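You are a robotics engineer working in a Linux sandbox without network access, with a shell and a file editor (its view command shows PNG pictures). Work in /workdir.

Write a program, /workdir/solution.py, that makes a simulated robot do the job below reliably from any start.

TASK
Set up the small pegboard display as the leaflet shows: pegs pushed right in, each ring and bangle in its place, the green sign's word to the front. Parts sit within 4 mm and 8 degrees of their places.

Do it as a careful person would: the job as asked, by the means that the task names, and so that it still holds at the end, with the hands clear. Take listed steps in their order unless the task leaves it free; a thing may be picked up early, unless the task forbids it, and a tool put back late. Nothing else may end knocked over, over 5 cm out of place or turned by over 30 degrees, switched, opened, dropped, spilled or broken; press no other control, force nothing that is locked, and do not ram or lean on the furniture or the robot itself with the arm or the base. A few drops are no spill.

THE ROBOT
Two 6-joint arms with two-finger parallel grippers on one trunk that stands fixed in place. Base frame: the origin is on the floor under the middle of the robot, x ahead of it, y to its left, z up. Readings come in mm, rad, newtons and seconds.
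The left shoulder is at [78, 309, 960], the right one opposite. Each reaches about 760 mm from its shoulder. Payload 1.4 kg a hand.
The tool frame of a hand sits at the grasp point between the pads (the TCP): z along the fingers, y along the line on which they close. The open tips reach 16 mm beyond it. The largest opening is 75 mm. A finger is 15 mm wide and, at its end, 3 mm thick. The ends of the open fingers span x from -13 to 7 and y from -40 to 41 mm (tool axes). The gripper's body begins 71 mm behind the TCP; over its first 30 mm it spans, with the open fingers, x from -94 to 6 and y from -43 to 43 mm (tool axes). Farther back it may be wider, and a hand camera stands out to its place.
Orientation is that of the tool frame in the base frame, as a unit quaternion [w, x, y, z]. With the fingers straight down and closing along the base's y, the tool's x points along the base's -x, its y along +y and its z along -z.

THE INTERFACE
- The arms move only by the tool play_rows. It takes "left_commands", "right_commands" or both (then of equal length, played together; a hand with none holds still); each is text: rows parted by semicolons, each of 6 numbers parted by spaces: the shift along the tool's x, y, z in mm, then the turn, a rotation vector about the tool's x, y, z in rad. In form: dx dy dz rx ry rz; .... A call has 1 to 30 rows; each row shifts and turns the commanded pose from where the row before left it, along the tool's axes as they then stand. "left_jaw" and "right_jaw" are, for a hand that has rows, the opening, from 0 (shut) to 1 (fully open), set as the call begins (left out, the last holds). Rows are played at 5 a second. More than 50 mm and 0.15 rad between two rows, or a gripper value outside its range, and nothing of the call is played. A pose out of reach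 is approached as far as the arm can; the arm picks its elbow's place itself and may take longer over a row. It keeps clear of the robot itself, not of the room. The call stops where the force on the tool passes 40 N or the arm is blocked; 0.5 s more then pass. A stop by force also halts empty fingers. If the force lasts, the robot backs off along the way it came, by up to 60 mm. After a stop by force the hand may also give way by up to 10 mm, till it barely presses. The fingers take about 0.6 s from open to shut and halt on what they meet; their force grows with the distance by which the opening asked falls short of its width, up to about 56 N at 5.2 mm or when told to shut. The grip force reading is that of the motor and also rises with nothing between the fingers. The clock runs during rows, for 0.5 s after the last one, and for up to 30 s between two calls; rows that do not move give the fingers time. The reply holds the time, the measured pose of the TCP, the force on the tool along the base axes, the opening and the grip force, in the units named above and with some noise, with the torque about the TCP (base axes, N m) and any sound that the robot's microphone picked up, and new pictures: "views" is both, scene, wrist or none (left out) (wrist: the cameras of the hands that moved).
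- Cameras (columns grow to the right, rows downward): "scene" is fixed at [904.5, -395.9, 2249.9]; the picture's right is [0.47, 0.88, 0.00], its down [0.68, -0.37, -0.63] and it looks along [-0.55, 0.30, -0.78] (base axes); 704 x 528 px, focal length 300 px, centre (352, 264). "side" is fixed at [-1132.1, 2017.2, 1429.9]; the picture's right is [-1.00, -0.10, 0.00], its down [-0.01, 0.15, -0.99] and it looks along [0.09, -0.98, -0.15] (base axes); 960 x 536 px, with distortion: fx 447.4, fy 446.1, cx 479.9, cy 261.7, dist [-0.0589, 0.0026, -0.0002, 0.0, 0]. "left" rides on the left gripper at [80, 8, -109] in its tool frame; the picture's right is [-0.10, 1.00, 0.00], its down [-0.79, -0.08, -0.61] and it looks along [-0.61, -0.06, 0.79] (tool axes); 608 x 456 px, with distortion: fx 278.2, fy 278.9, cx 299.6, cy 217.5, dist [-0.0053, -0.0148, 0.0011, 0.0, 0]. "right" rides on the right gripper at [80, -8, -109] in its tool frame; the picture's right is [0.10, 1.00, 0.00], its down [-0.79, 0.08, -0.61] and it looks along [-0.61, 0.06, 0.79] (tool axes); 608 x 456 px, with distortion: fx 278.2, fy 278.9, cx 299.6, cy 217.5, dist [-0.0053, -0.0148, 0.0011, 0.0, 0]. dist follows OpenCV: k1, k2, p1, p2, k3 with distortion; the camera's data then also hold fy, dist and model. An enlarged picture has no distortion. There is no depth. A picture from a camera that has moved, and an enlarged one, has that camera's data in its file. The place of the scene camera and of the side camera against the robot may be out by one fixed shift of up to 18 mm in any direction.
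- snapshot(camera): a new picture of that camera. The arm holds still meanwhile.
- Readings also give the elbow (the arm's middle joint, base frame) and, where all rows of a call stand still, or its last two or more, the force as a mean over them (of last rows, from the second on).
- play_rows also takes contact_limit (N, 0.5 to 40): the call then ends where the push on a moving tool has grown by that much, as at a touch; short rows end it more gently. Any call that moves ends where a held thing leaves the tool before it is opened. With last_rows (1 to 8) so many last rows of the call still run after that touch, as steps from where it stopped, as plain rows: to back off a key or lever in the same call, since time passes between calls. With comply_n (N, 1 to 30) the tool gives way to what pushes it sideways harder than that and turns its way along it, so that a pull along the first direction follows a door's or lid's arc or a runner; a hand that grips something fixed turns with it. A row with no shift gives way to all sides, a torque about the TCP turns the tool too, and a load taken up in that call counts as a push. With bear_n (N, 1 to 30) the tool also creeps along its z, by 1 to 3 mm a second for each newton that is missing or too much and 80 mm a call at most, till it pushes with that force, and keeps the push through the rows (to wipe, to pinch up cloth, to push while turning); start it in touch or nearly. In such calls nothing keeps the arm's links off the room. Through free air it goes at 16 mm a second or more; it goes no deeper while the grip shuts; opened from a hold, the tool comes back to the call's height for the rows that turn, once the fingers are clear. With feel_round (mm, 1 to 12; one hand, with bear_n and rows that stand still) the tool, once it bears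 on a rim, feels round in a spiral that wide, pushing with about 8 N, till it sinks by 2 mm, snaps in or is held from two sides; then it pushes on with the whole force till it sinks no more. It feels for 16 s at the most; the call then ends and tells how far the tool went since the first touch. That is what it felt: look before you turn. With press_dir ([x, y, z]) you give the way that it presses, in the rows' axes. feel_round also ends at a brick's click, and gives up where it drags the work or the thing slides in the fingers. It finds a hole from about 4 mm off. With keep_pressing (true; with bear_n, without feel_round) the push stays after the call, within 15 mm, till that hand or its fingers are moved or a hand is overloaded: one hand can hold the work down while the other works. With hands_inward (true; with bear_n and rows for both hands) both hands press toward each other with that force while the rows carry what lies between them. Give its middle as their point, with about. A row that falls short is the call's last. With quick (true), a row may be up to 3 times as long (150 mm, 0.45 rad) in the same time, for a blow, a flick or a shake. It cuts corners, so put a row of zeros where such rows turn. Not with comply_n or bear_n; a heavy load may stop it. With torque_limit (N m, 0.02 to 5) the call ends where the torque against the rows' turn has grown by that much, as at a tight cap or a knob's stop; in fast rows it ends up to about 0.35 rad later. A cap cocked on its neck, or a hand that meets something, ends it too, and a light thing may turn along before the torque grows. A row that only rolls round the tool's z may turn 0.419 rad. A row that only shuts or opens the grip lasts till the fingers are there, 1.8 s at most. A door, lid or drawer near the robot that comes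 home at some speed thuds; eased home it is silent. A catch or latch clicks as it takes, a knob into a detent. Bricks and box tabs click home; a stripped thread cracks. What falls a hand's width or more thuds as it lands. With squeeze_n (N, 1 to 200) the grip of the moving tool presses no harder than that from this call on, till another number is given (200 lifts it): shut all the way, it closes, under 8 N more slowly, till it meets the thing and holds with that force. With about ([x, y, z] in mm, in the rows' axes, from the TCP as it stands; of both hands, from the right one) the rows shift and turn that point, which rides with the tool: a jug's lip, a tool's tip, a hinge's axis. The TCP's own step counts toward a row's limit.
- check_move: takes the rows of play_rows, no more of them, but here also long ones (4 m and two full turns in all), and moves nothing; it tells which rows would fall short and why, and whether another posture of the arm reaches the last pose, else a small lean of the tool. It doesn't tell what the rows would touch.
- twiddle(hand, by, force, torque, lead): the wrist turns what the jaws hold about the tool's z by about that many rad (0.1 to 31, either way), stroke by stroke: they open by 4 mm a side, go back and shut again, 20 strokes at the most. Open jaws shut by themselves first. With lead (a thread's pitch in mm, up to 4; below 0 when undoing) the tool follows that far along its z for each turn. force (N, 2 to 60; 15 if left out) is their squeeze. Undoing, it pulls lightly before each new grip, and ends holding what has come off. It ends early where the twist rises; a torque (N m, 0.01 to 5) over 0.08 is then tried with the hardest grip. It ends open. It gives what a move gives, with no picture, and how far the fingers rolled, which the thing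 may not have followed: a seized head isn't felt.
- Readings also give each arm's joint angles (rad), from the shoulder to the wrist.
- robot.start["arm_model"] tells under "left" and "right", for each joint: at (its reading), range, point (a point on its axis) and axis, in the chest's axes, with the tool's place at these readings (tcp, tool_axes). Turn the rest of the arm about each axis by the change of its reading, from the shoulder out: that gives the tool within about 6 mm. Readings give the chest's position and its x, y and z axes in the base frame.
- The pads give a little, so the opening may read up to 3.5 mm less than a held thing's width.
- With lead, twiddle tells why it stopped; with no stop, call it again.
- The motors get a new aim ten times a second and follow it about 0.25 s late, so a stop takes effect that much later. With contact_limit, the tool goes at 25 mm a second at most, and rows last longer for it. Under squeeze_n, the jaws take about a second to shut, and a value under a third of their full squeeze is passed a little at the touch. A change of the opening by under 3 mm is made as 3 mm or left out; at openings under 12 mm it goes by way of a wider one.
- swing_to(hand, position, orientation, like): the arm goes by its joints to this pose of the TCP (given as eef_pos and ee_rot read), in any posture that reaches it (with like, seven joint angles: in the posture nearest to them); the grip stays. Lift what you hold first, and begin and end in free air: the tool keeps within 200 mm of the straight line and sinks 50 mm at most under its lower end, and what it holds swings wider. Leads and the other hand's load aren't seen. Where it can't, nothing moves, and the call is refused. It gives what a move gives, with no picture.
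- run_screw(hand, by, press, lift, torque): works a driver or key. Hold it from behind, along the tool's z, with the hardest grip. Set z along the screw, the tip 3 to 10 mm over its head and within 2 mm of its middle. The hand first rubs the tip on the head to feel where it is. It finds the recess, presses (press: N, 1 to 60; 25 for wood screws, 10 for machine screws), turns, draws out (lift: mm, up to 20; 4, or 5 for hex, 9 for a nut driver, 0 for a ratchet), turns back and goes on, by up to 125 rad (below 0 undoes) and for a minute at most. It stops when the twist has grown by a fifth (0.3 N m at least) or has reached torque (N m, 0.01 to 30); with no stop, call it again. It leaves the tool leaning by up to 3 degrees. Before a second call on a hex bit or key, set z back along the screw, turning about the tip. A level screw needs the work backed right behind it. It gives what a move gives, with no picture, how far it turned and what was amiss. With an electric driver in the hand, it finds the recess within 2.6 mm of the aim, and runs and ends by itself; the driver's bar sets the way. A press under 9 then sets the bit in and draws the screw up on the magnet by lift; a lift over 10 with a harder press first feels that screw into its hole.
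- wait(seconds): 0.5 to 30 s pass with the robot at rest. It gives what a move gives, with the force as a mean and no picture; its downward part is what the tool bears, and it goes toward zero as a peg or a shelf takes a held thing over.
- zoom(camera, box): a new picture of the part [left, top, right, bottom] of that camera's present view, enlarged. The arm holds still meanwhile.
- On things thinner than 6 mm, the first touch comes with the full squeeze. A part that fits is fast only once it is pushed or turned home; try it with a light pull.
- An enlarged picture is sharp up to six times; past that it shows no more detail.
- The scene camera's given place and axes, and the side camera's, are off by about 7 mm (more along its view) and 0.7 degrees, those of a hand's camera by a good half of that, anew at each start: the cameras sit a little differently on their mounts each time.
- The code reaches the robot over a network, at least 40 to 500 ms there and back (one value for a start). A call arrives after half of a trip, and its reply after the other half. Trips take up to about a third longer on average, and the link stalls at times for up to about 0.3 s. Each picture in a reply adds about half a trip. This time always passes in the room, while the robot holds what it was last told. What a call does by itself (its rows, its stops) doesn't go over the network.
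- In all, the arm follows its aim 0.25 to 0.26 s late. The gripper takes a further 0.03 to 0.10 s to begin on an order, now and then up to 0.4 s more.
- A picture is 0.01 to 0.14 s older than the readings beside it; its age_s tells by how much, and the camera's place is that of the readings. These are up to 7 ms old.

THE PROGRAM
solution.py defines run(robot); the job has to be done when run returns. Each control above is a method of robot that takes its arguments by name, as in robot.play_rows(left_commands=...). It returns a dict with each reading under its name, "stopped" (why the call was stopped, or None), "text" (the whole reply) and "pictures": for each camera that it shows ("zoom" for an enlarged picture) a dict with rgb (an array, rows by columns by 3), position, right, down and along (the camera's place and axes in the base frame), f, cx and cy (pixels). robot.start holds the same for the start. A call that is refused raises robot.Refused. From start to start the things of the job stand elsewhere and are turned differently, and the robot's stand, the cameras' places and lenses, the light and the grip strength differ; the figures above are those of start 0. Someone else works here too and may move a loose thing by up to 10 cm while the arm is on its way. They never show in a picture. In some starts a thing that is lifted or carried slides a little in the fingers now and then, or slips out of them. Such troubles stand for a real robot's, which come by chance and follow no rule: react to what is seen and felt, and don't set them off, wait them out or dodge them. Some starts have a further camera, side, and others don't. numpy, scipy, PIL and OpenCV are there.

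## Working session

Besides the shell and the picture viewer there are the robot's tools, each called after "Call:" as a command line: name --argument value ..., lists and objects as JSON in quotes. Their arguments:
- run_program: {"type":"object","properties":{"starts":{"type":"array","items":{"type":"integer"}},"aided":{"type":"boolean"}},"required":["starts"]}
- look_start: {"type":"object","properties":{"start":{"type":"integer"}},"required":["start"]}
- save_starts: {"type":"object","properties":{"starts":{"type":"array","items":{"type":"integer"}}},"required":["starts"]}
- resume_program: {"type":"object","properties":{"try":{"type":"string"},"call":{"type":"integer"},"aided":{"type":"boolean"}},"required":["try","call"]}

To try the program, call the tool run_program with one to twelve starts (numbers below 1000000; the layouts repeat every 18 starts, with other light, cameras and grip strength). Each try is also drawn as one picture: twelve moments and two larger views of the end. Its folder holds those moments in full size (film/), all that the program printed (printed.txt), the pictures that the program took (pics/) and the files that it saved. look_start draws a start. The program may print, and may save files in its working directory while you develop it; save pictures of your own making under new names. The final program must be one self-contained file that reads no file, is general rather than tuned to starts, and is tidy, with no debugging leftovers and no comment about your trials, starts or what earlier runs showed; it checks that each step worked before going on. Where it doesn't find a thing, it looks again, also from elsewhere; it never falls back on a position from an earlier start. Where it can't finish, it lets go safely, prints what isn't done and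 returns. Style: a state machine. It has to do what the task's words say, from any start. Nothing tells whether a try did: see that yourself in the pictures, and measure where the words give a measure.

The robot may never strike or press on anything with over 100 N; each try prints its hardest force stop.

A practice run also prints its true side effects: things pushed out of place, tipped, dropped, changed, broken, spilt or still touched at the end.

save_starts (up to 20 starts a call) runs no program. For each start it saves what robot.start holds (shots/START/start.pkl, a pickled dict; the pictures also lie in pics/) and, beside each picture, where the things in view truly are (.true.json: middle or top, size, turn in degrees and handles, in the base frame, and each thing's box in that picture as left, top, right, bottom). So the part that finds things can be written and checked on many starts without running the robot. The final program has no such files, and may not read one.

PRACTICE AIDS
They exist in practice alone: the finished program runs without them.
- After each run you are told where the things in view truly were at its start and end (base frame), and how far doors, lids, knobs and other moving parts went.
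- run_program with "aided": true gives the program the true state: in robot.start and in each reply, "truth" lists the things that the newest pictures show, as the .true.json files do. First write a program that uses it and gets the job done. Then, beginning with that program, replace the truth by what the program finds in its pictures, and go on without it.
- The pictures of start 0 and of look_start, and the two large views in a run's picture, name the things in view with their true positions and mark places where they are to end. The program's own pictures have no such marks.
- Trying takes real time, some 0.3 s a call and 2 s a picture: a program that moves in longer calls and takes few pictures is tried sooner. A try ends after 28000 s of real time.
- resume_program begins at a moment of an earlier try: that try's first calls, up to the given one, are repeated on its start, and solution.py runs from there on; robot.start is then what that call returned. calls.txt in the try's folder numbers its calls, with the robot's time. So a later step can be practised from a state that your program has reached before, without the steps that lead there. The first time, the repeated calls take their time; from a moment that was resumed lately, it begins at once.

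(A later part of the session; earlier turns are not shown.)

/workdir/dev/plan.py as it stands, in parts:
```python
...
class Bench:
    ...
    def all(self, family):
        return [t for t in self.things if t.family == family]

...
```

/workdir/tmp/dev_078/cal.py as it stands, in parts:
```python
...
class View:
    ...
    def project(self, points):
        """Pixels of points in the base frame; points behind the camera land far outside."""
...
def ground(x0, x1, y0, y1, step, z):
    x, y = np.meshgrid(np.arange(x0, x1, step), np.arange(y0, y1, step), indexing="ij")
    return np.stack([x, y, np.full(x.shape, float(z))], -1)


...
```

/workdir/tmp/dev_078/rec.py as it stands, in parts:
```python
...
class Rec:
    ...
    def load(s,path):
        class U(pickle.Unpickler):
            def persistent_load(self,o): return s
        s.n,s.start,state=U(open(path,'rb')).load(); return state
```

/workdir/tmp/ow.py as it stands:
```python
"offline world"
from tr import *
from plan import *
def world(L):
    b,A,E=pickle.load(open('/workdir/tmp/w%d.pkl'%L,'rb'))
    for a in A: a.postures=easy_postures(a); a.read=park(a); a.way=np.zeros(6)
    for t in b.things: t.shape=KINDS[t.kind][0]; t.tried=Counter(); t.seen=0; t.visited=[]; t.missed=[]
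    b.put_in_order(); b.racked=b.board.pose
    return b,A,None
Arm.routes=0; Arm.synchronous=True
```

View /workdir/tmp/m.png

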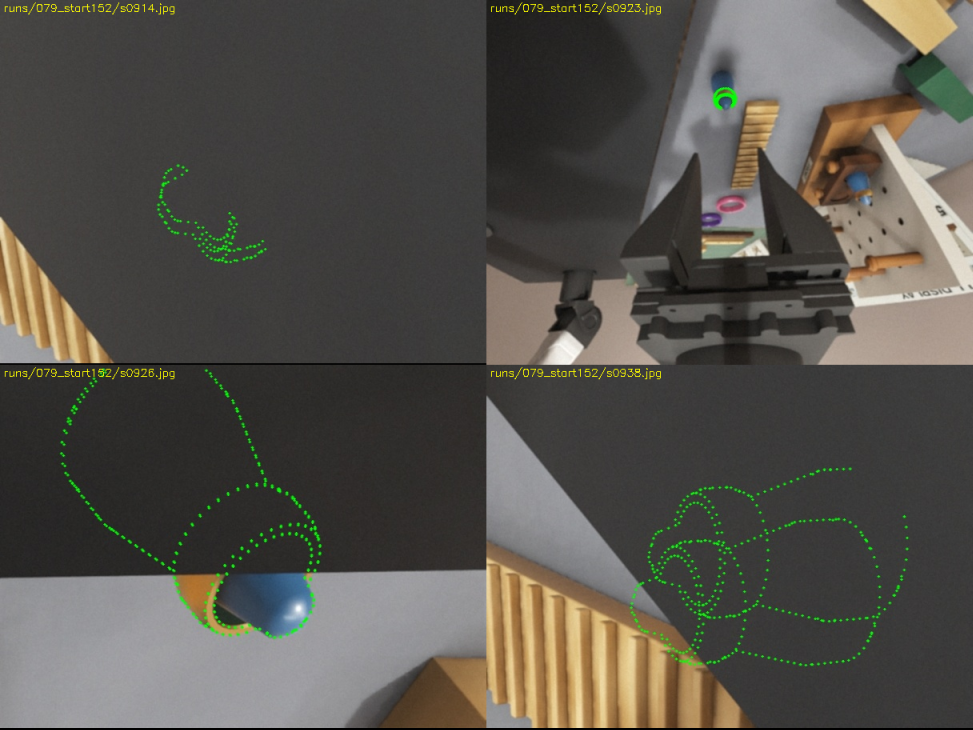

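```bash
cd /workdir/tmp; export OMP_NUM_THREADS=1; cat ../dev/cal.py | sed -n 1,80p; cat > e2.py <<'EOF'
from ow import *
for n in (914,926,938,950,962):
    d=pickle.load(open('/workdir/runs/079_start152/sights/%d_cone.pkl'%n,'rb')); v=d['view']
    rgb=cv2.imdecode(v.rgb,1); g=cv2.GaussianBlur(rgb.mean(2),(0,0),2)
    dark=(g<85).astype(np.uint8); e=dark-cv2.erode(dark,np.ones((3,3),np.uint8)); ys,xs=np.nonzero(e)
    print(n,'eye',v.eye.round(),len(xs),end=' ')
    if len(xs)<20: print(); continue
    G=ground(100,260,-300,500,0.5,858.).reshape(-1,3); px=v.project(G); ok=np.all((px>2)&(px<v.size-3),1)
    G,px=G[ok],px[ok].astype(int); hit=e[px[:,1],px[:,0]]>0
    print(np.percentile(G[hit,0],[10,50,90]).round(1))
st,start=pickle.load(open('/workdir/runs/079_start152/static.pkl','rb')); print(start['chest position'])
EOF
python e2.py
```

```text
from core import *
#BEGIN


# ---------------------------------------------------------------- pictures

class View:
    """A picture of a hand camera with the arm's state at that moment."""

    def __init__(self, arm, picture):
        self.arm, self.read, self.way, self.gap = arm, arm.read, arm.way, arm.gap
        self.effort = arm.effort(arm.read)
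        self.rgb = np.ascontiguousarray(picture["rgb"][..., :3])
        self.size = np.array(self.rgb.shape[1::-1])
        self.f = np.array([picture["f"], picture.get("fy", picture["f"])])
        self.centre = np.array([picture["cx"], picture["cy"]])
        self.dist = np.array(picture.get("dist", np.zeros(5)), float)
        self.wobble, self.blurs = np.zeros(6), {}
        self.place()
        self.open = self.free()

    def blurred(self, sigma):
        sigma = max(round(sigma * 2) / 2, 0.5)
        if sigma not in self.blurs:
            self.blurs = {sigma: cv2.GaussianBlur(self.rgb.astype(np.float32), (0, 0), sigma)}
        return self.blurs[sigma]

    def place(self):
        self.q = self.read + self.arm.error(self.read, self.way, self.effort) + self.wobble
        self.tool = forward(self.arm.base, self.q)
        self.pose = self.tool @ self.arm.mount
        self.eye = self.pose[:3, 3]

    def corrected(self, by):
        self.pose = by @ self.pose
        self.eye = self.pose[:3, 3]
        return self

    def project(self, points):
        """Pixels of points in the base frame; points behind the camera land far outside."""
        local = (np.asarray(points) - self.eye) @ self.pose[:3, :3]
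        x = local[..., :2] / np.maximum(local[..., 2:], 1e-3)
        r = np.minimum((x ** 2).sum(-1, keepdims=True), 2.5)
        k1, k2, p1, p2, _ = self.dist
        cross = 2 * x[..., :1] * x[..., 1:]
        x = x * (1 + k1 * r + k2 * r * r) + cross * [p1, p2] + (r + 2 * np.minimum(x * x, 2.5)) * [p2, p1]
        return x * self.f + self.centre

    def normalised(self, pixels):
        K = np.array([[self.f[0], 0, self.centre[0]], [0, self.f[1], self.centre[1]], [0, 0, 1]])
        return cv2.undistortPoints(np.reshape(pixels, (-1, 1, 2)).astype(float), K, self.dist)[:, 0]

    def rays(self, pixels):
        return unit(np.c_[self.normalised(pixels), np.ones(len(pixels))] @ self.pose[:3, :3].T)

    def on_plane(self, pixels, z):
        rays = self.rays(pixels)
        return self.eye + rays * ((z - self.eye[2]) / np.minimum(rays[:, 2], -1e-3))[:, None]

    def free(self, margin=(3, 1.5, 3)):
        """Mask of the pixels that the own gripper leaves free, with a margin (mm) along the tool's axes."""
        mask = np.full(self.rgb.shape[:2], 255, np.uint8)
        half = self.gap / 2
        tip = [(6, 0, 16), (6, 3.5, 16), (-7, 0, 16), (-7, 3.5, 16)]
        neck = [(6, 0, -10), (6, 8, -10), (-21, 0, -10), (-21, 6, -10)]
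        waist = [(6, 0, -34), (6, 14, -34), (-40, 0, -34), (-40, 10, -34)]
        root = [(6, 0, -52), (6, 22, -52), (-63, 0, -52), (-63, 18, -52), (6, 28, -71), (-94, 0, -60), (-94, 28, -71)]
        solids = [[(x, s * (half + y), z) for x, y, z in part] for s in (-1, 1)
                  for part in (tip + neck, neck + waist, waist + root)]
        solids.append([(x, y, z) for x in (6, -94) for y in (-half - 28, half + 28) for z in (-61, -78)])
        solids.append([(x, y, z) for x in (6, -94) for y in (-45, 45) for z in (-71, -105)])
        solids.append([(x, y, z) for x in (-12, -94) for y in (-34, 34) for z in (-91, -150)])
        for solid in solids:
            points = apply(self.tool, (np.array(solid)[:, None] + CORNERS * margin).reshape(-1, 3))
            hull = cv2.convexHull(np.clip(self.project(points), -2e4, 2e4).round().astype(np.int32))
            cv2.fillConvexPoly(mask, hull, 0)
        return mask

    def sample(self, image, points, border=0):
        """Values of an image of this view at a grid of points in the base frame."""
914 eye [130. 389. 889.] 327 [180. 180. 180.]
926 eye [143.  36. 894.] 1150 [175.  177.5 186.2]
938 eye [136. 389. 899.] 1092 [179.5 179.5 184.1]
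950 eye [144.  38. 894.] 1165 [175.8 183.  186.8]
962 eye [136. 388. 900.] 1244 [179.  182.  189.2]
[0.2, -0.2, 960.1]
```

```bash
cd /workdir && ls && wc -l dev/*.py
```

```text
dev
pics
runs
shots
solution.py
start0
tmp
   376 dev/act.py
   223 dev/cal.py
   605 dev/core.py
   127 dev/dbg.py
   185 dev/find.py
   773 dev/job.py
   760 dev/plan.py
    25 dev/rec.py
   257 dev/see.py
    39 dev/tmplook.py
    17 dev/tmpsurvey.py
    38 dev/tmpx.py
  3425 total
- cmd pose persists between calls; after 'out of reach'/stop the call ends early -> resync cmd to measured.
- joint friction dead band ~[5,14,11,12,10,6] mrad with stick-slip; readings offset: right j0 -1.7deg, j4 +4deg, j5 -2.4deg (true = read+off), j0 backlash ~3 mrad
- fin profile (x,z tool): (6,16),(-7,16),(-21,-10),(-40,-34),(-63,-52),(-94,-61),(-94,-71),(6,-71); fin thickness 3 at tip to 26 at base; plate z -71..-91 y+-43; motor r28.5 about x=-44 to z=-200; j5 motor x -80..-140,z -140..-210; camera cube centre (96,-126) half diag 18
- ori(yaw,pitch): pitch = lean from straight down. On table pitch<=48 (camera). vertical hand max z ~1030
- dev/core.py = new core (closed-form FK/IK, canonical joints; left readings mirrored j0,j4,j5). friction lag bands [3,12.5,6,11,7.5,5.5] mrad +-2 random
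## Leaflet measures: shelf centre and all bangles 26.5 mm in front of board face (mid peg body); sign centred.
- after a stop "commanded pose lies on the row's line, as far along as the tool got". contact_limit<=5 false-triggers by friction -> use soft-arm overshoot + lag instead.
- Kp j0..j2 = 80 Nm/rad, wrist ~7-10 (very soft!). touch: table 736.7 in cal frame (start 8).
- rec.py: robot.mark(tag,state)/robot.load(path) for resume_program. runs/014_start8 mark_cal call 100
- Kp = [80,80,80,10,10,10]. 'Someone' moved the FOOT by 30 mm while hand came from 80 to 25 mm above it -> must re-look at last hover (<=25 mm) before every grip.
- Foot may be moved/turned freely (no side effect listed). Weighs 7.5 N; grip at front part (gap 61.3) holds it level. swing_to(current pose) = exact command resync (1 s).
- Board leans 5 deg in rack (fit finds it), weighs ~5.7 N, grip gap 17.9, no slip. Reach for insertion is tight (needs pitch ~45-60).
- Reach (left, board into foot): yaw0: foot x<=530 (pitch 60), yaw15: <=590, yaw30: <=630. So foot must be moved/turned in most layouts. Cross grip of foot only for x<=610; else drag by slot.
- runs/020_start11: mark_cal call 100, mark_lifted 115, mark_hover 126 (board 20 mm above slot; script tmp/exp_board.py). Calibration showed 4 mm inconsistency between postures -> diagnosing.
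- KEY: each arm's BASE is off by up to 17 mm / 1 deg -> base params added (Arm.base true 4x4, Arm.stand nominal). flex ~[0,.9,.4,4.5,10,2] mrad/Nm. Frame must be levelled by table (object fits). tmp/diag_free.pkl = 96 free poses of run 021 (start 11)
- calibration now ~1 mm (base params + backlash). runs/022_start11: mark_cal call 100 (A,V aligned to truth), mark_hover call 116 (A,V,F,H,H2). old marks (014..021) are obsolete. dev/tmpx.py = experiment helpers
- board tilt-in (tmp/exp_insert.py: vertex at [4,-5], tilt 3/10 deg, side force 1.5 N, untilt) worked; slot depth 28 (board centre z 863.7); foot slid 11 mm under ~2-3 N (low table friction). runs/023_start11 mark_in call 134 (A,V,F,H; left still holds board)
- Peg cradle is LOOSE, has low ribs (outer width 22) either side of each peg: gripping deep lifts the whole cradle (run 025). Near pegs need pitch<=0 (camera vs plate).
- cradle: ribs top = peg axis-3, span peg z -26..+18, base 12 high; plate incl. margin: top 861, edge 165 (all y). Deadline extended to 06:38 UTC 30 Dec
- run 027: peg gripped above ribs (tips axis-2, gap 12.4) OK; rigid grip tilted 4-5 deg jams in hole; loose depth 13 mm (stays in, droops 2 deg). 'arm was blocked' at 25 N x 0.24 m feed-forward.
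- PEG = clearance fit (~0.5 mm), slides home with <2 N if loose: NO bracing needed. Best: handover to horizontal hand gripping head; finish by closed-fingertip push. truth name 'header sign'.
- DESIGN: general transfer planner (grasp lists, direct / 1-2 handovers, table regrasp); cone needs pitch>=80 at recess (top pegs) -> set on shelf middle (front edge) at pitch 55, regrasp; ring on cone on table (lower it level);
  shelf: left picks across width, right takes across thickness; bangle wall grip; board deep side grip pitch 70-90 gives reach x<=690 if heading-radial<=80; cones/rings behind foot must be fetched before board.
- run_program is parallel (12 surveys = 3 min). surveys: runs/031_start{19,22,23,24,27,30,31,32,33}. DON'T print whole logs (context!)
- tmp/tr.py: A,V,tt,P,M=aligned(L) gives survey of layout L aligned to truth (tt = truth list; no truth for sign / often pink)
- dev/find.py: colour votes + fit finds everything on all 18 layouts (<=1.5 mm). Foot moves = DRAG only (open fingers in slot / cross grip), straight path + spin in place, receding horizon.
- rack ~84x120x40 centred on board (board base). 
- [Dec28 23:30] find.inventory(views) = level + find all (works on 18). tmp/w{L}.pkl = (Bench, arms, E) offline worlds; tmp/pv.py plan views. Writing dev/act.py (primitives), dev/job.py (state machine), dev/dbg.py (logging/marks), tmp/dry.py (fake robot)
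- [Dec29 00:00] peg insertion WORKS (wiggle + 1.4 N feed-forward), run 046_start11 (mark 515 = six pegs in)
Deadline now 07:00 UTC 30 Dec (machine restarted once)
```

```bash
cd /workdir && cat dev/job.py
```

```text
from act import *
from collections import Counter
from contextlib import suppress
from enum import Enum, auto
from itertools import product
#BEGIN


# ---------------------------------------------------------------- the job

SURVEY = {
    "right": [[-0.34, -0.23, 2.52, 0.54, 0.75, 1.67], [0.59, 0.58, 1.29, 0.74, 1.14, 1.46],
              [1.01, 0.34, 1.33, 1.12, 1.49, 0.37], [0.29, 0.54, 1.17, 1.2, 1.81, -0.19],
              [0.88, 0.69, 0.84, 1.11, 1.96, -1.36], [0.56, 0.32, 1.38, 1.26, 2.06, -1.69],
              [1.35, -0.16, 2.02, 1.26, 2.31, -1.6], [1.34, -0.8, 2.34, 0.92, 2.13, -1.59],
              [1.1, 0.21, 2.22, 0.79, 2.3, -1.15], [1.24, 0.33, 2.3, -0.3, 2.42, -1.72],
              [0.72, 0.09, 2.54, -0.3, 2.03, -1.58], [0.4, -0.3, 2.2, 0.6, 1.57, 0.0]],
    "left": [[0.39, -0.24, 2.05, 0.85, 2.32, -1.57], [0.22, 0.09, 1.68, 1.29, 2.26, -1.71],
             [-0.62, 0.72, 0.9, 0.99, 1.86, -1.77], [-0.85, 0.55, 1.0, 1.27, 1.69, 0.12],
             [-0.16, 0.28, 1.16, 1.33, 1.53, 0.3], [-1.4, 0.34, 1.31, 1.33, 1.03, 1.41],
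             [-0.87, 0.57, 1.12, 0.8, 1.27, 1.72], [-1.3, 0.21, 1.67, 1.27, 0.93, 1.53],
             [-1.12, 0.48, 2.11, -0.05, 0.72, 1.59], [-1.4, 0.1, 2.35, -0.2, 1.0, 1.3],
             [-1.32, -0.5, 2.25, 1.13, 0.77, 1.6], [-0.7, -0.5, 2.0, 0.9, 1.57, 0.0]]}
# Until the bench has been seen, the arms keep out of where low things, the board and the leaflet may stand.
UNSEEN = [Box(shift(665, 0, 750), (535, 1000, 50)), Box(shift(515, 325, 845), (315, 175, 145)),
          Box(shift(885, 0, 840), (315, 1000, 140))]
PATIENCE = 8
# The cost of putting a ring on a mounted cone from which on that is rather done on the bench.
AWKWARD = 4.0
# For things that are lowered into place: the heights (mm) at which they are centred, and the push (N) that seats them.
DESCENTS = {"shelf": ((6, 1.5, -1), 0), "ring": ((19, 9, 1.5), 2), "cone": ((7, 2.5, -0.5), 1), "bangle": ((3, 0), 0)}
# The pegs droop, which brings what stands on them forward; so it is nudged toward the board (mm) before it is let go.
NUDGES = {"shelf": 3.5, "cone": 2.0}
# By how many millimetres and degrees a thing may be off at the first go.
LIMITS = {"peg": (2.0, 6.5), "ring": (2.8, 5.5), "cone": (3.2, 4.5), "bangle": (2.6, 6.5)}


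def parked(arm):
    return np.array([0.6 * arm.sign, -0.6, 1.9, 1.2, np.pi / 2, 0])


class Goal:
    """Where a thing is to go: its final pose on another thing, or a pose at which it rests on the bench."""

    def __init__(self, thing, host, local):
        self.thing, self.host, self.local, self.final = thing, host, local, host is not None
        self.placed, self.done, self.early, self.allowance = False, False, False, np.zeros(3)
        self.picks = self.rests = self.misses = self.pushes = 0

    @property
    def place(self):
        return self.local if self.host is None else self.host.pose @ self.local

    def station(self, board):
        return destination(self.thing, self.place, board) if self.final else lying(self.thing, self.place)

    def aim(self, tool):
        """The shift off its place with which the thing is let go, in the axes of what it goes on.

        A bangle tends toward the side of the camera."""
        if not self.final:
            return np.zeros(3)
        R = self.host.pose[:3, :3]
        if self.thing.family == "bangle":
            return R @ (self.allowance * [1, 1, 0] + [0.7, -1.6 * R[:, 1] @ tool[:3, 0], 0])
        return R @ [1.0 * (self.thing.kind == "shelf"), 0, 0]

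    def misfit(self):
        """Distance (mm) and angle (degrees) of the thing from its place."""
        off = inv(self.place) @ self.thing.pose
        if isinstance(self.thing.shape, Turned):
            angle = np.degrees(np.arccos(min(abs(off[2, 2]) if self.thing.shape.bore else off[2, 2], 1)))
        else:
            angle = min(np.degrees(np.linalg.norm(log((off @ like)[:3, :3]))) for like in self.thing.likes())
        return np.linalg.norm(off[:3, 3]), angle

    def wants_push(self, at_end):
        """Whether a peg stands proud, or a cone is due to be pushed back from where it has crept on the sloping shelf."""
        if self.thing.kind == "peg":
            return self.pushes < 2 and (self.thing.local - self.local)[0, 3] < -1.6
        return self.thing.kind == "cone" and at_end and not self.pushes

    def sits(self, leniency):
        """Whether the thing is in its place; with a leniency of 1 the limits are nearly those of the task."""
        limits = np.array(LIMITS.get(self.thing.family, (2.8, 6.5)))
        return bool(np.all(self.misfit() < limits + min(leniency, 1) * ((3.8, 7.8) - limits)))


def leaflet(bench):
    """The steps of the leaflet in their order."""
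    board = bench.board
    return ([Goal(board, bench.foot, SEAT)]
            + [Goal(peg, board, peg_place(hole)) for peg, hole in zip(bench.all("peg"), PEG_HOLES)]
            + [Goal(bench.shelf, board, SHELF_PLACE)]
            + [Goal(cone, bench.shelf, recess) for cone, recess in zip(bench.all("cone"), RECESSES)]
            + [Goal(ring, cone, RING_PLACE) for ring, cone in zip(bench.all("ring"), bench.all("cone"))]
            + [Goal(bangle, board, bangle_place(bangle.kind)) for bangle in bench.all("bangle")]
            + [Goal(bench.sign, board, SIGN_PLACE)])


class State(Enum):
    SURVEY = auto()
    PREPARE = auto()
    SLIDE = auto()
    CHOOSE = auto()
    PICK = auto()
    CARRY = auto()
    HAND_OVER = auto()
    PLACE = auto()
    PRESS = auto()
    CHECK = auto()
    RECOVER = auto()
    SEARCH = auto()
    INSPECT = auto()
    TIDY = auto()
    FINISH = auto()


class Job:
    """The state machine. Each state is the method of its name and returns the next state."""

    def __init__(self, robot):
        self.arms = left, right = [Arm(robot, "left"), Arm(robot, "right")]
        left.other, right.other = right, left
        self.bench, self.steps, self.untidy = None, [], []
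        self.step = self.goal = self.like = self.meeting = self.viewer = self.trouble = self.missing = None
        self.corners, self.course, self.aside, self.prepared, self.inspected, self.slides = None, [], None, False, False, 0
        self.exits, self.troubles, self.visits = {left: [], right: []}, Counter(), Counter()

    def run(self, state=State.SURVEY):
        while state is not None:
            state = self.enter(state)

    def enter(self, state):
        self.visits[self.step] += 1
        if self.visits[self.step] > 15 * PATIENCE:
            state = State.FINISH
        try:
            return getattr(self, state.name.lower())()
        except Trouble as trouble:
            print("%s: %s" % (state.name.lower(), trouble))
            self.trouble = trouble
            return None if state is State.FINISH else State.RECOVER

    # ------------------------------------------------------------ helpers of the states

    def withdraw(self, arm):
        """Backs out of a tight place by the way that was noted on coming in."""
        exits, self.exits[arm] = self.exits[arm], []
        for T, then in zip(exits, exits[1:] + exits[-1:]):
            move(arm, T)
            if len(arm.load) and np.linalg.norm((then - T)[:2, 3]) > 10:
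                arm.settle(T, (0, 0, 10), 1.5, 10.0, tries=5)

    def park(self, arm):
        self.withdraw(arm)
        if np.abs(arm.q - parked(arm)).max() > 0.15:
            arm.go(parked(arm), self.bench.solids())

    def travel(self, arm, goal):
        """Takes an arm, with what it holds, by a free way to a pose or posture."""
        held = next((t for t in self.bench.things if t.holder is arm), None)
        self.withdraw(arm)
        if not any(t.holder is arm.other for t in self.bench.things):
            self.park(arm.other)
        if held is self.bench.board or (held and len(self.bench.riders(held)) > 1):
            arm.go(goal, self.bench.solids(), 20.0, upright=held.local[:3, 2])
        else:
            arm.go(goal, self.bench.solids(), 35.0)

    def stand_by(self, arm):
        """Takes the board that an arm holds out of the way."""
        q = upright_postures(arm, self.bench.board.held_by(), [340 * arm.sign])
        if len(q):
            self.travel(arm, q[np.argmax(np.minimum(100 * arm.room(q), arm.clearance(q, self.bench.solids())))])

    def planned_board(self):
        """The pose that the board has or will have in the foot."""
        if self.bench.board.carrier is self.bench.foot:
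            return self.bench.board.pose
        return (standing(self.corners[-1]) if self.corners else self.bench.foot.pose) @ SEAT

    def step_of(self, thing):
        return next(step for step in self.steps if step.thing is thing)

    def transfer(self, ease=0.0):
        """The planner for the thing in turn; if that is only being moved aside, it plans ahead for its real turn."""
        if self.aside is None:
            return Transfer(self.bench, self.arms, self.step.thing, self.step.station(self.planned_board()), ease=ease)
        return self.ahead(self.step.thing, ease)

    def ahead(self, thing, ease):
        """The planner for a thing at the time when all that goes before it in the leaflet is mounted."""
        bench, B = self.bench, self.planned_board()
        F = B @ inv(SEAT)
        feet = [F] if bench.board.carrier is bench.foot else [F, drifted(F)]
        T = dict(display(bench, F))[thing]
        return Transfer(bench, self.arms, thing, destination(thing, T, B), later(bench, feet, thing), ease)

    def early_ring(self, step):
        """The step of a cone's ring if that has yet to go on, and no hand could well do so on the shelf."""
        ring = next((s for s in self.steps if s.thing.kind == "ring" and s.host is step.thing and not s.done), None)
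        if ring is not None and not ring.early:
            cost = self.ahead(ring.thing, 1.0 * step.done).least_cost()
            ring.early = np.isinf(cost) if step.done else cost > AWKWARD
        return ring if ring is not None and ring.early else None

    def approach(self, arm, thing, grip, station, like):
        """Brings the open hand round a thing, looking at it on the way; tells whether it had stayed in its place."""
        self.withdraw(arm)
        arm.escape(self.bench.solids())
        arm.grip(grip.opening, rows=2)
        seen = thing is self.missing
        for hover in (1, 0):
            before, stops = thing.pose, station().backed(station().poses[like] @ grip.pose)
            if hover:
                self.travel(arm, stops[hover])
                viewer = self.watcher(arm, thing, before, -0.2) if thing is self.bench.board else arm
            else:
                move(arm, stops[hover])
            self.exits[arm] = list(stops[1:])
            shows = (track if hover else sight)(self.bench, thing, [picture(viewer, around(thing, 40 if hover else 15))])
            seen = seen or shows
            if shows is False or not (hover or seen):
                raise Lost(thing)
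            if np.linalg.norm(thing.pose[:3, 3] - before[:3, 3]) > 7:
                return False
        tool = station().poses[like] @ grip.pose
        self.exits[arm] = list(station().backed(tool))
        back = unit(self.exits[arm][0][:3, 3] - tool[:3, 3])
        thing.missed.append(tool)
        if thing.kind == "foot":
            close_in(arm, moved(tool, 8 * back), back)
            move(arm, tool, 4.0, learn=0)
        else:
            close_in(arm, tool, back)
        return True

    def point_at(self, thing, station, grips):
        """Brings an empty hand before a mounted thing that is to be pushed; returns the arm and the grip for that."""
        costs = np.array([rate(arm, grips, station, self.bench.solids(thing), 0.7) for arm in self.arms])
        if np.isinf(costs.min()):
            raise Trouble("no hand gets at the %s" % thing.kind)
        side, way, like = np.unravel_index(costs.argmin(), costs.shape)
        arm, hovers = self.arms[side], list(station.backed(station.poses[like] @ grips[way].pose))
        self.withdraw(arm)
        arm.grip(grips[way].opening, rows=4)
        self.travel(arm, hovers[1])
        self.exits[arm] = hovers
        return arm, grips[way]

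    def inspect_hand(self, thing):
        """Measures how a thing sits in the hand. The board is too near the hand's camera for that."""
        view = picture(thing.holder, around(thing, 10))
        if not holds(thing.holder, thing.grip):
            raise Lost(thing)
        if thing is not self.bench.board:
            track(self.bench, thing, [view])
        bear(self.bench, thing)

    def view_from(self, point, direction, distance, screens):
        """Brings the camera of an empty hand to see a point from about a direction, or else another; returns that arm."""
        free = [arm for arm in self.arms if not any(t.holder is arm for t in self.bench.things)]
        free.sort(key=lambda arm: np.linalg.norm(arm.base[:3, 3] - point - distance * unit(direction)))
        for hiding, angle, arm in product((screens, []), (0, -1, 1, -2, 2), free):
            q = vantage(arm, point, rot(angle * UP) @ direction, distance, self.bench.solids(), hiding)
            if q is not None:
                self.travel(arm, q)
                return arm
        raise Trouble("no camera gets the view that is needed")

    def watcher(self, arm, thing, T, slant=0.4):
        """Brings the other hand's camera to face the board or the sign at T, which an arm's own camera sees only edge-on."""
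        other, tall = arm.other, thing is self.bench.board
        front = T[:3, 0] * np.sign(T[:3, 0] @ (other.base - T)[:3, 3])
        direction = front + slant * other.sign * np.cross(front, UP) + (0.5 if tall else 0.1) * UP
        q = vantage(other, apply(T, (0, 0, -60 if tall else -30)), direction, 290.0, self.bench.solids(), [])
        if q is None:
            raise Trouble("the other hand cannot see the %s" % thing.kind)
        self.withdraw(other)
        other.go(q, self.bench.solids())
        return other

    def observe(self, viewer, goal, again=False):
        """Measures a thing near its place and the thing that it goes on, both in one picture; tells whether it shows."""
        thing, host, bench = goal.thing, goal.host, self.bench
        points = np.vstack([around(thing, 8), apply(goal.place, CORNERS * (thing.shape.half + 8))])
        if host is bench.board:
            span = [9, 135, 90] if thing is bench.sign else [9, 55, 55]
            points = np.vstack([points, apply(host.pose, CORNERS * span + goal.local[:3, 3] * [0, 1, 1])])
        if host in bench.riders(bench.shelf):
            points = np.vstack([points, around(bench.shelf, 4)])
        view = picture(viewer, points)
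        if thing.holder and not holds(thing.holder, thing.grip):
            raise Lost(thing)
        for bearer in (bench.board, bench.shelf):
            if host in bench.riders(bearer)[1:]:
                track(bench, bearer, [view])
        # From above, and past the ring in the hand, a cone shows only that it is there, not how it stands.
< truncated lines 300-467 >
...r
        self.travel(giver, posture)
        self.inspect_hand(thing)
        tool = thing.pose @ like @ grip.pose
        taker.grip(grip.opening, rows=2)
        self.travel(taker, tool @ shift(z=-55))
        self.exits[taker] = [tool @ shift(z=-55)]
        if thing is not bench.board and not track(bench, thing, [picture(taker, around(thing, 10))]):
            raise Lost(thing)
        tool = thing.pose @ like @ grip.pose
        close_in(taker, tool, -tool[:3, 2], 1.0)
        taker.grip(0)
        if not holds(taker, grip):
            taker.grip(grip.opening)
            raise Trouble("the other hand misses the %s" % thing.kind)
        opening, self.exits[taker] = thing.grip.opening, []
        attach(bench, thing, thing.pose @ like, taker, grip)
        unload(giver)
        taker.rest()
        giver.grip(opening)
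        self.exits[giver] = [giver.pose @ shift(z=-55)]
        self.park(giver)
        return State.CARRY

    def place(self):
        bench, goal, thing = self.bench, self.goal, self.goal.thing
        arm = thing.holder

        def station():
            return goal.station(self.planned_board())

        def stops():
            return [moved(station().poses[self.like] @ inv(thing.local), d) for d in station().way]

        self.travel(arm, stops()[1])
        viewer = self.watcher(arm, thing, goal.place) if goal.final and thing.kind in ("board", "sign") else arm
        planned = thing.local
        self.observe(viewer, goal)
        if differ(planned, thing.local, 10, 10):
            raise Trouble("the %s has shifted in the hand" % thing.kind)
        self.exits[arm], first = stops()[1:], goal.place
        move(arm, stops()[0])
        for _ in range(3):
            self.observe(viewer, goal, True)
            if differ(first, goal.place, 9, 180):
                raise Trouble("the place of the %s has moved" % thing.kind)
            if np.linalg.norm(thing.pose[:3, 3] - (stops()[0] @ thing.local)[:3, 3]) < 4.0:
                break
            arm.settle(stops()[0], thing.local[:3, 3], 1.5, 30.0)
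        self.exits[arm] = stops()
        place = moved(station().poses[self.like], goal.aim(arm.pose))
        if goal.final and thing is bench.board:
            seat_board(arm, thing, place)
            self.sink_board(arm, viewer, goal)
        elif goal.final and thing is bench.sign:
            seat_sign(arm, thing, place)
            self.centre_sign(arm, viewer, goal)
        elif goal.final and thing.kind == "peg":
            seat_peg(bench, arm, thing, lambda: station().poses[self.like])
        else:
            lower(arm, thing, place, *DESCENTS[thing.family] if goal.final else ())
        if goal.final and thing.kind in NUDGES:
            move(arm, moved(place @ inv(thing.local), NUDGES[thing.kind] * bench.board.pose[:3, 0] - UP), 3.0, learn=0)
        unload(arm)
        arm.rest()
        if thing.kind in LEANS and not goal.final:
            thing.put(shift(*apply(thing.pose, thing.shape.z[0] * UP)[:2], TABLE - thing.shape.z[0]))
        else:
            thing.put(goal.place if goal.final and thing.kind != "peg" else thing.pose, goal.host)
        goal.placed, self.inspected, self.viewer = True, False, viewer
        self.exits[arm] = list(station().backed(arm.pose))
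        arm.grip(thing.grip.opening)
        if goal.final and thing.kind == "peg":
            return State.PRESS
        self.withdraw(arm)
        if goal.final:
            return State.CHECK
        self.viewer = None
        self.step.rests += self.aside is None
        if self.observe(arm, goal) is False:
            raise Lost(thing)
        return State.CHOOSE

    def press(self):
        """Pushes a peg right in, with the hand that has just had it if there is one."""
        bench, step, arm = self.bench, self.step, self.viewer
        if arm is None or not self.exits[arm]:
            arm = self.point_at(step.thing, step.station(bench.board.pose), PRESSING)[0]
            self.observe(arm, step)
        press_peg(bench, arm, step.thing, step.place, min(1.5 * step.misses, 4))
        step.thing.put(step.place, step.host)
        self.withdraw(arm)
        self.viewer, self.inspected = arm, False
        return State.CHECK

    def sink_board(self, arm, viewer, goal):
        """Sees to it that the board is so deep in the slot that it can be let go."""
        board, foot = goal.thing, goal.host
        for last in (False, False, True):
            if (board.pose - goal.place)[2, 3] < 20:
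                # A board that is in the slot has drawn the foot along.
                foot.put(standing(spot_of(board.pose @ inv(SEAT))))
            self.observe(viewer, goal)
            height = (board.pose - goal.place)[2, 3]
            if last or not 4 < height < 24:
                break
            rock_down(arm, board, goal.place)
        if differ(board.pose, goal.place, 13, 4):
            raise Trouble("the board has not gone into the slot")

    def centre_sign(self, arm, viewer, goal):
        """Slides the sign along the board's edge to the middle and presses it down."""
        sign = goal.thing
        for _ in range(3):
            self.observe(viewer, goal)
            off = (inv(goal.place) @ sign.pose)[:3, 3]
            if off[2] > 7:
                raise Trouble("the sign does not straddle the board")
            if abs(off[1]) < 1.0:
                break
            axes = goal.place[:3, :3].T
            arm.settle(moved(goal.place @ inv(sign.local), UP), sign.local[:3, 3], 0.7, 40.0, axes * [[0.3], [1], [0.3]], 6)
        arm.forces = {"press": (sign.local[:3, 3], -3 * UP)}
        arm.rest()

    def check(self):
        """Measures whether a thing that has been let go sits in its place.

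        Cones and rings show that only from the front, and a lean toward the camera only in a second look from aside."""
        step, thing, viewer, self.viewer = self.step, self.step.thing, self.viewer, None
        side, stacked = (-1) ** self.troubles[step], thing.kind in ("cone", "ring")
        if viewer is None or stacked or not self.observe(viewer, step):
            if not self.observe(self.facing(step, 0.5 * side), step):
                raise Lost(thing)
        if stacked and not step.sits(step.misses / 4):
            self.observe(self.facing(step, -1.2 * side), step)
        step.done = step.sits(step.misses / 4) or step.misses >= 6
        for seated in [s for s in self.steps if s.thing.kind == "cone" and s.done and s.sits(1)]:
            # The recess tells better than the picture how a cone stands in it.
            seated.thing.put(seated.place @ shift(NUDGES["cone"] / 2), seated.host)
        return State.CHOOSE if step.done else self.redo(step)

    def facing(self, step, slant):
        """Brings a camera in front of the place of a step; returns its arm."""
        point = apply(step.place, -36 * UP * (step.thing.kind == "peg"))
        direction = self.planned_board()[:3, :3] @ (-1, slant, 0.6)
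        return self.view_from(point, direction, 220.0, self.bench.screens(step.thing, step.host))

    def redo(self, step):
        print("the %s is off by %.1f mm and %.0f degrees" % (step.thing.kind, *step.misfit()))
        self.step, step.done, step.misses = step, False, step.misses + 1
        step.placed = step.thing.kind == "peg" and step.misfit()[0] < 13
        step.allowance = np.clip(step.allowance - 0.6 * (inv(step.host.pose) @ step.thing.pose - step.local)[:3, 3], -3, 3)
        return State.PRESS if step.placed else State.CHOOSE

    def inspect(self):
        """Measures all mounted parts with both cameras at once; those that seem amiss are checked again."""
        bench, board, seen = self.bench, self.bench.board, {}
        self.step = None
        for arm in self.arms:
            self.park(arm)
        for arm in self.arms:
            direction = board.pose[:3, :3] @ (-1, 0.55 * arm.sign, 0.4)
            q = vantage(arm, apply(board.pose, (-30, 0, 15)), direction, 290.0, bench.solids(), TRUNK)
            if q is not None:
                arm.go(q, bench.solids())
                if not track(bench, board, [picture(arm, around(board, 10))]):
                    raise Lost(board)
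                seen[arm] = board.pose
        for step in [s for s in self.steps[1:] if s.done and seen]:
            for thing in [step.host] * (step.thing.kind == "ring") + [step.thing]:
                if step.thing.kind != "cone":
                    views = [picture(arm, around(thing, 14)).corrected(board.pose @ inv(B)) for arm, B in seen.items()]
                    shows = track(bench, thing, views)
            if shows is False or not step.sits(0.6):
                step.done, step.misses = False, max(step.misses, 3)
        self.inspected = True
        return State.CHOOSE

    def tidy(self):
        """Pushes the next thing that stands too far forward toward the board; a cone takes the shelf along."""
        bench = self.bench
        step = self.step = self.untidy.pop(0)
        step.pushes += 1
        if step.thing.kind == "peg":
            step.misses = max(step.misses, 1)
            return State.PRESS
        arm, grip = self.point_at(step.thing, Station(step.place, [11 * step.place[:3, 0]], BACK), SHOVING)
        if not self.observe(arm, self.step_of(bench.shelf)):
            raise Lost(bench.shelf)
        move(arm, self.exits[arm][0])
        self.inspected = False
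        gap = 1 + (SHELF_PLACE - bench.shelf.local)[0, 3]
        shove(arm, step.place @ grip.pose, (10 + gap) * step.place[:3, 0])
        bench.shelf.local = moved(bench.shelf.local, [gap, 0, 0])
        step.thing.put(step.place @ shift(1.5), step.host)
        self.withdraw(arm)
        return State.CHOOSE

    def recover(self):
        """Backs out, and goes on from where things now are."""
        self.troubles[self.step] += 1
        if self.troubles[self.step] > PATIENCE:
            return State.FINISH
        if self.bench is None:
            return State.SURVEY
        for thing in [t for t in self.bench.things if t.holder]:
            arm, thing.failures = thing.holder, thing.failures + 1
            arm.forces.pop("press", None)
            arm.rest(2)
            if not holds(arm, thing.grip):
                self.let_go(thing)
                step, self.trouble = self.step_of(thing), Lost(thing)
                if step.misfit()[0] < 20:
                    thing.put(step.place, step.host)
                    step.placed = True
        for arm in self.arms:
            self.withdraw(arm)
        self.viewer = None
        if self.bench.board.holder and differ(self.bench.foot.pose, standing(self.course[-1]), 12, 4):
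            self.prepared, self.corners = False, None
        if isinstance(self.trouble, Lost) and not self.trouble.thing.holder:
            self.missing = self.trouble.thing
            return State.SEARCH
        return self.resume()

    def resume(self):
        return State.CARRY if self.step and self.step.thing.holder else State.CHOOSE

    def search(self):
        """Looks for a missing thing: at its place if it was mounted, round about, and then all over the bench."""
        bench, self.untidy, self.inspected = self.bench, [], False
        thing = bench.board if self.missing is bench.board.carrier else self.missing
        if thing.carrier is not None and self.still_mounted(thing):
            return self.resume()
        here = np.r_[thing.pose[:2, 3], TABLE + KINDS[thing.kind][2][0][1]]
        rise, distance = (0.4, 330.0) if thing is bench.board else (1.0, 260.0)
        near = tuple(here[[0, 0, 1, 1]] + np.array([-1, 1, -1, 1]) * (130 + thing.shape.half.max()))
        close = [(here, direction) for direction in ((-0.3, 0, rise), (-0.6, -0.7, rise), (-0.6, 0.7, rise))]
        wide = [(np.array([x, y, TABLE]), (-0.3, -y / 600, 1)) for y in (-330, -110, 110, 330) for x in (300, 600)]
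        views = []
        for area, lookouts in ((near, close), (BENCH, wide)):
            for point, direction in lookouts:
                with suppress(Trouble):
                    views.append(picture(self.view_from(point, direction, distance, bench.screens(thing))))
            if views and relocate(bench, thing, views, area):
                break
        else:
            raise Lost(thing)
        for step in self.steps:
            if step.thing is thing and thing.carrier is None:
                step.placed = step.done = False
        if thing is bench.foot and bench.board.carrier is not thing:
            self.prepared, self.corners = False, None
        self.missing = next((t for t in bench.riders(thing)[1:] if thing.carrier is None and not track(bench, t, views)), None)
        if self.missing is None:
            self.missing = thing
            return self.resume()
        return State.SEARCH

    def still_mounted(self, thing):
        """Looks from the front whether a thing is at its place after all."""
        bench = self.bench
        bearers = [t for t in (bench.board, bench.shelf, *bench.all("cone")) if thing in bench.riders(t)[1:]]
        for side in (0.1, -0.6, 0.6):
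            with suppress(Trouble):
                direction = self.planned_board()[:3, :3] @ (-1, side, 0.5)
                arm = self.view_from(thing.pose[:3, 3], direction, 290.0, bench.screens(thing, *bearers))
                shows = [track(bench, t, [picture(arm, around(t, 25))]) for t in bearers + [thing]]
                if shows[-1]:
                    return True
        return False

    def finish(self):
        """Sets down whatever is still held, takes the hands away and tells what is left undone."""
        for thing in [t for t in (self.bench.things if self.bench else []) if t.holder]:
            self.let_go(thing)
        for arm in self.arms if self.bench else []:
            with suppress(Trouble):
                self.park(arm)
        for step in self.steps:
            if not (step.done and step.sits(1)):
                print("not done: the %s is not in its place" % step.thing.kind)

    def let_go(self, thing):
        """Opens the hand that has had a thing; unless it is empty, that is done at a free place on the bench."""
        arm = thing.holder
        if arm.gap > 3:
            with suppress(Trouble):
                self.put_down(thing)
        thing.put(thing.pose)
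        unload(arm)
        arm.grip(thing.grip.opening)

    def put_down(self, thing):
        bench, arm = self.bench, thing.holder
        places = [bench.racked] if thing is bench.board else free_spots(thing, bench.solids(), bench.foot.pose)
        rests = Station([T @ thing.likes() for T in places], [42 * UP])
        costs = rate(arm, [thing.held_by()], rests, bench.solids(), 1.2)[0]
        if np.isfinite(costs.min(initial=np.inf)):
            self.travel(arm, moved(rests.poses[costs.argmin()] @ inv(thing.local), 42 * UP))
            lower(arm, thing, rests.poses[costs.argmin()])
            self.exits[arm] = list(rests.backed(arm.pose))


def run(robot):
    Job(robot).run()
```

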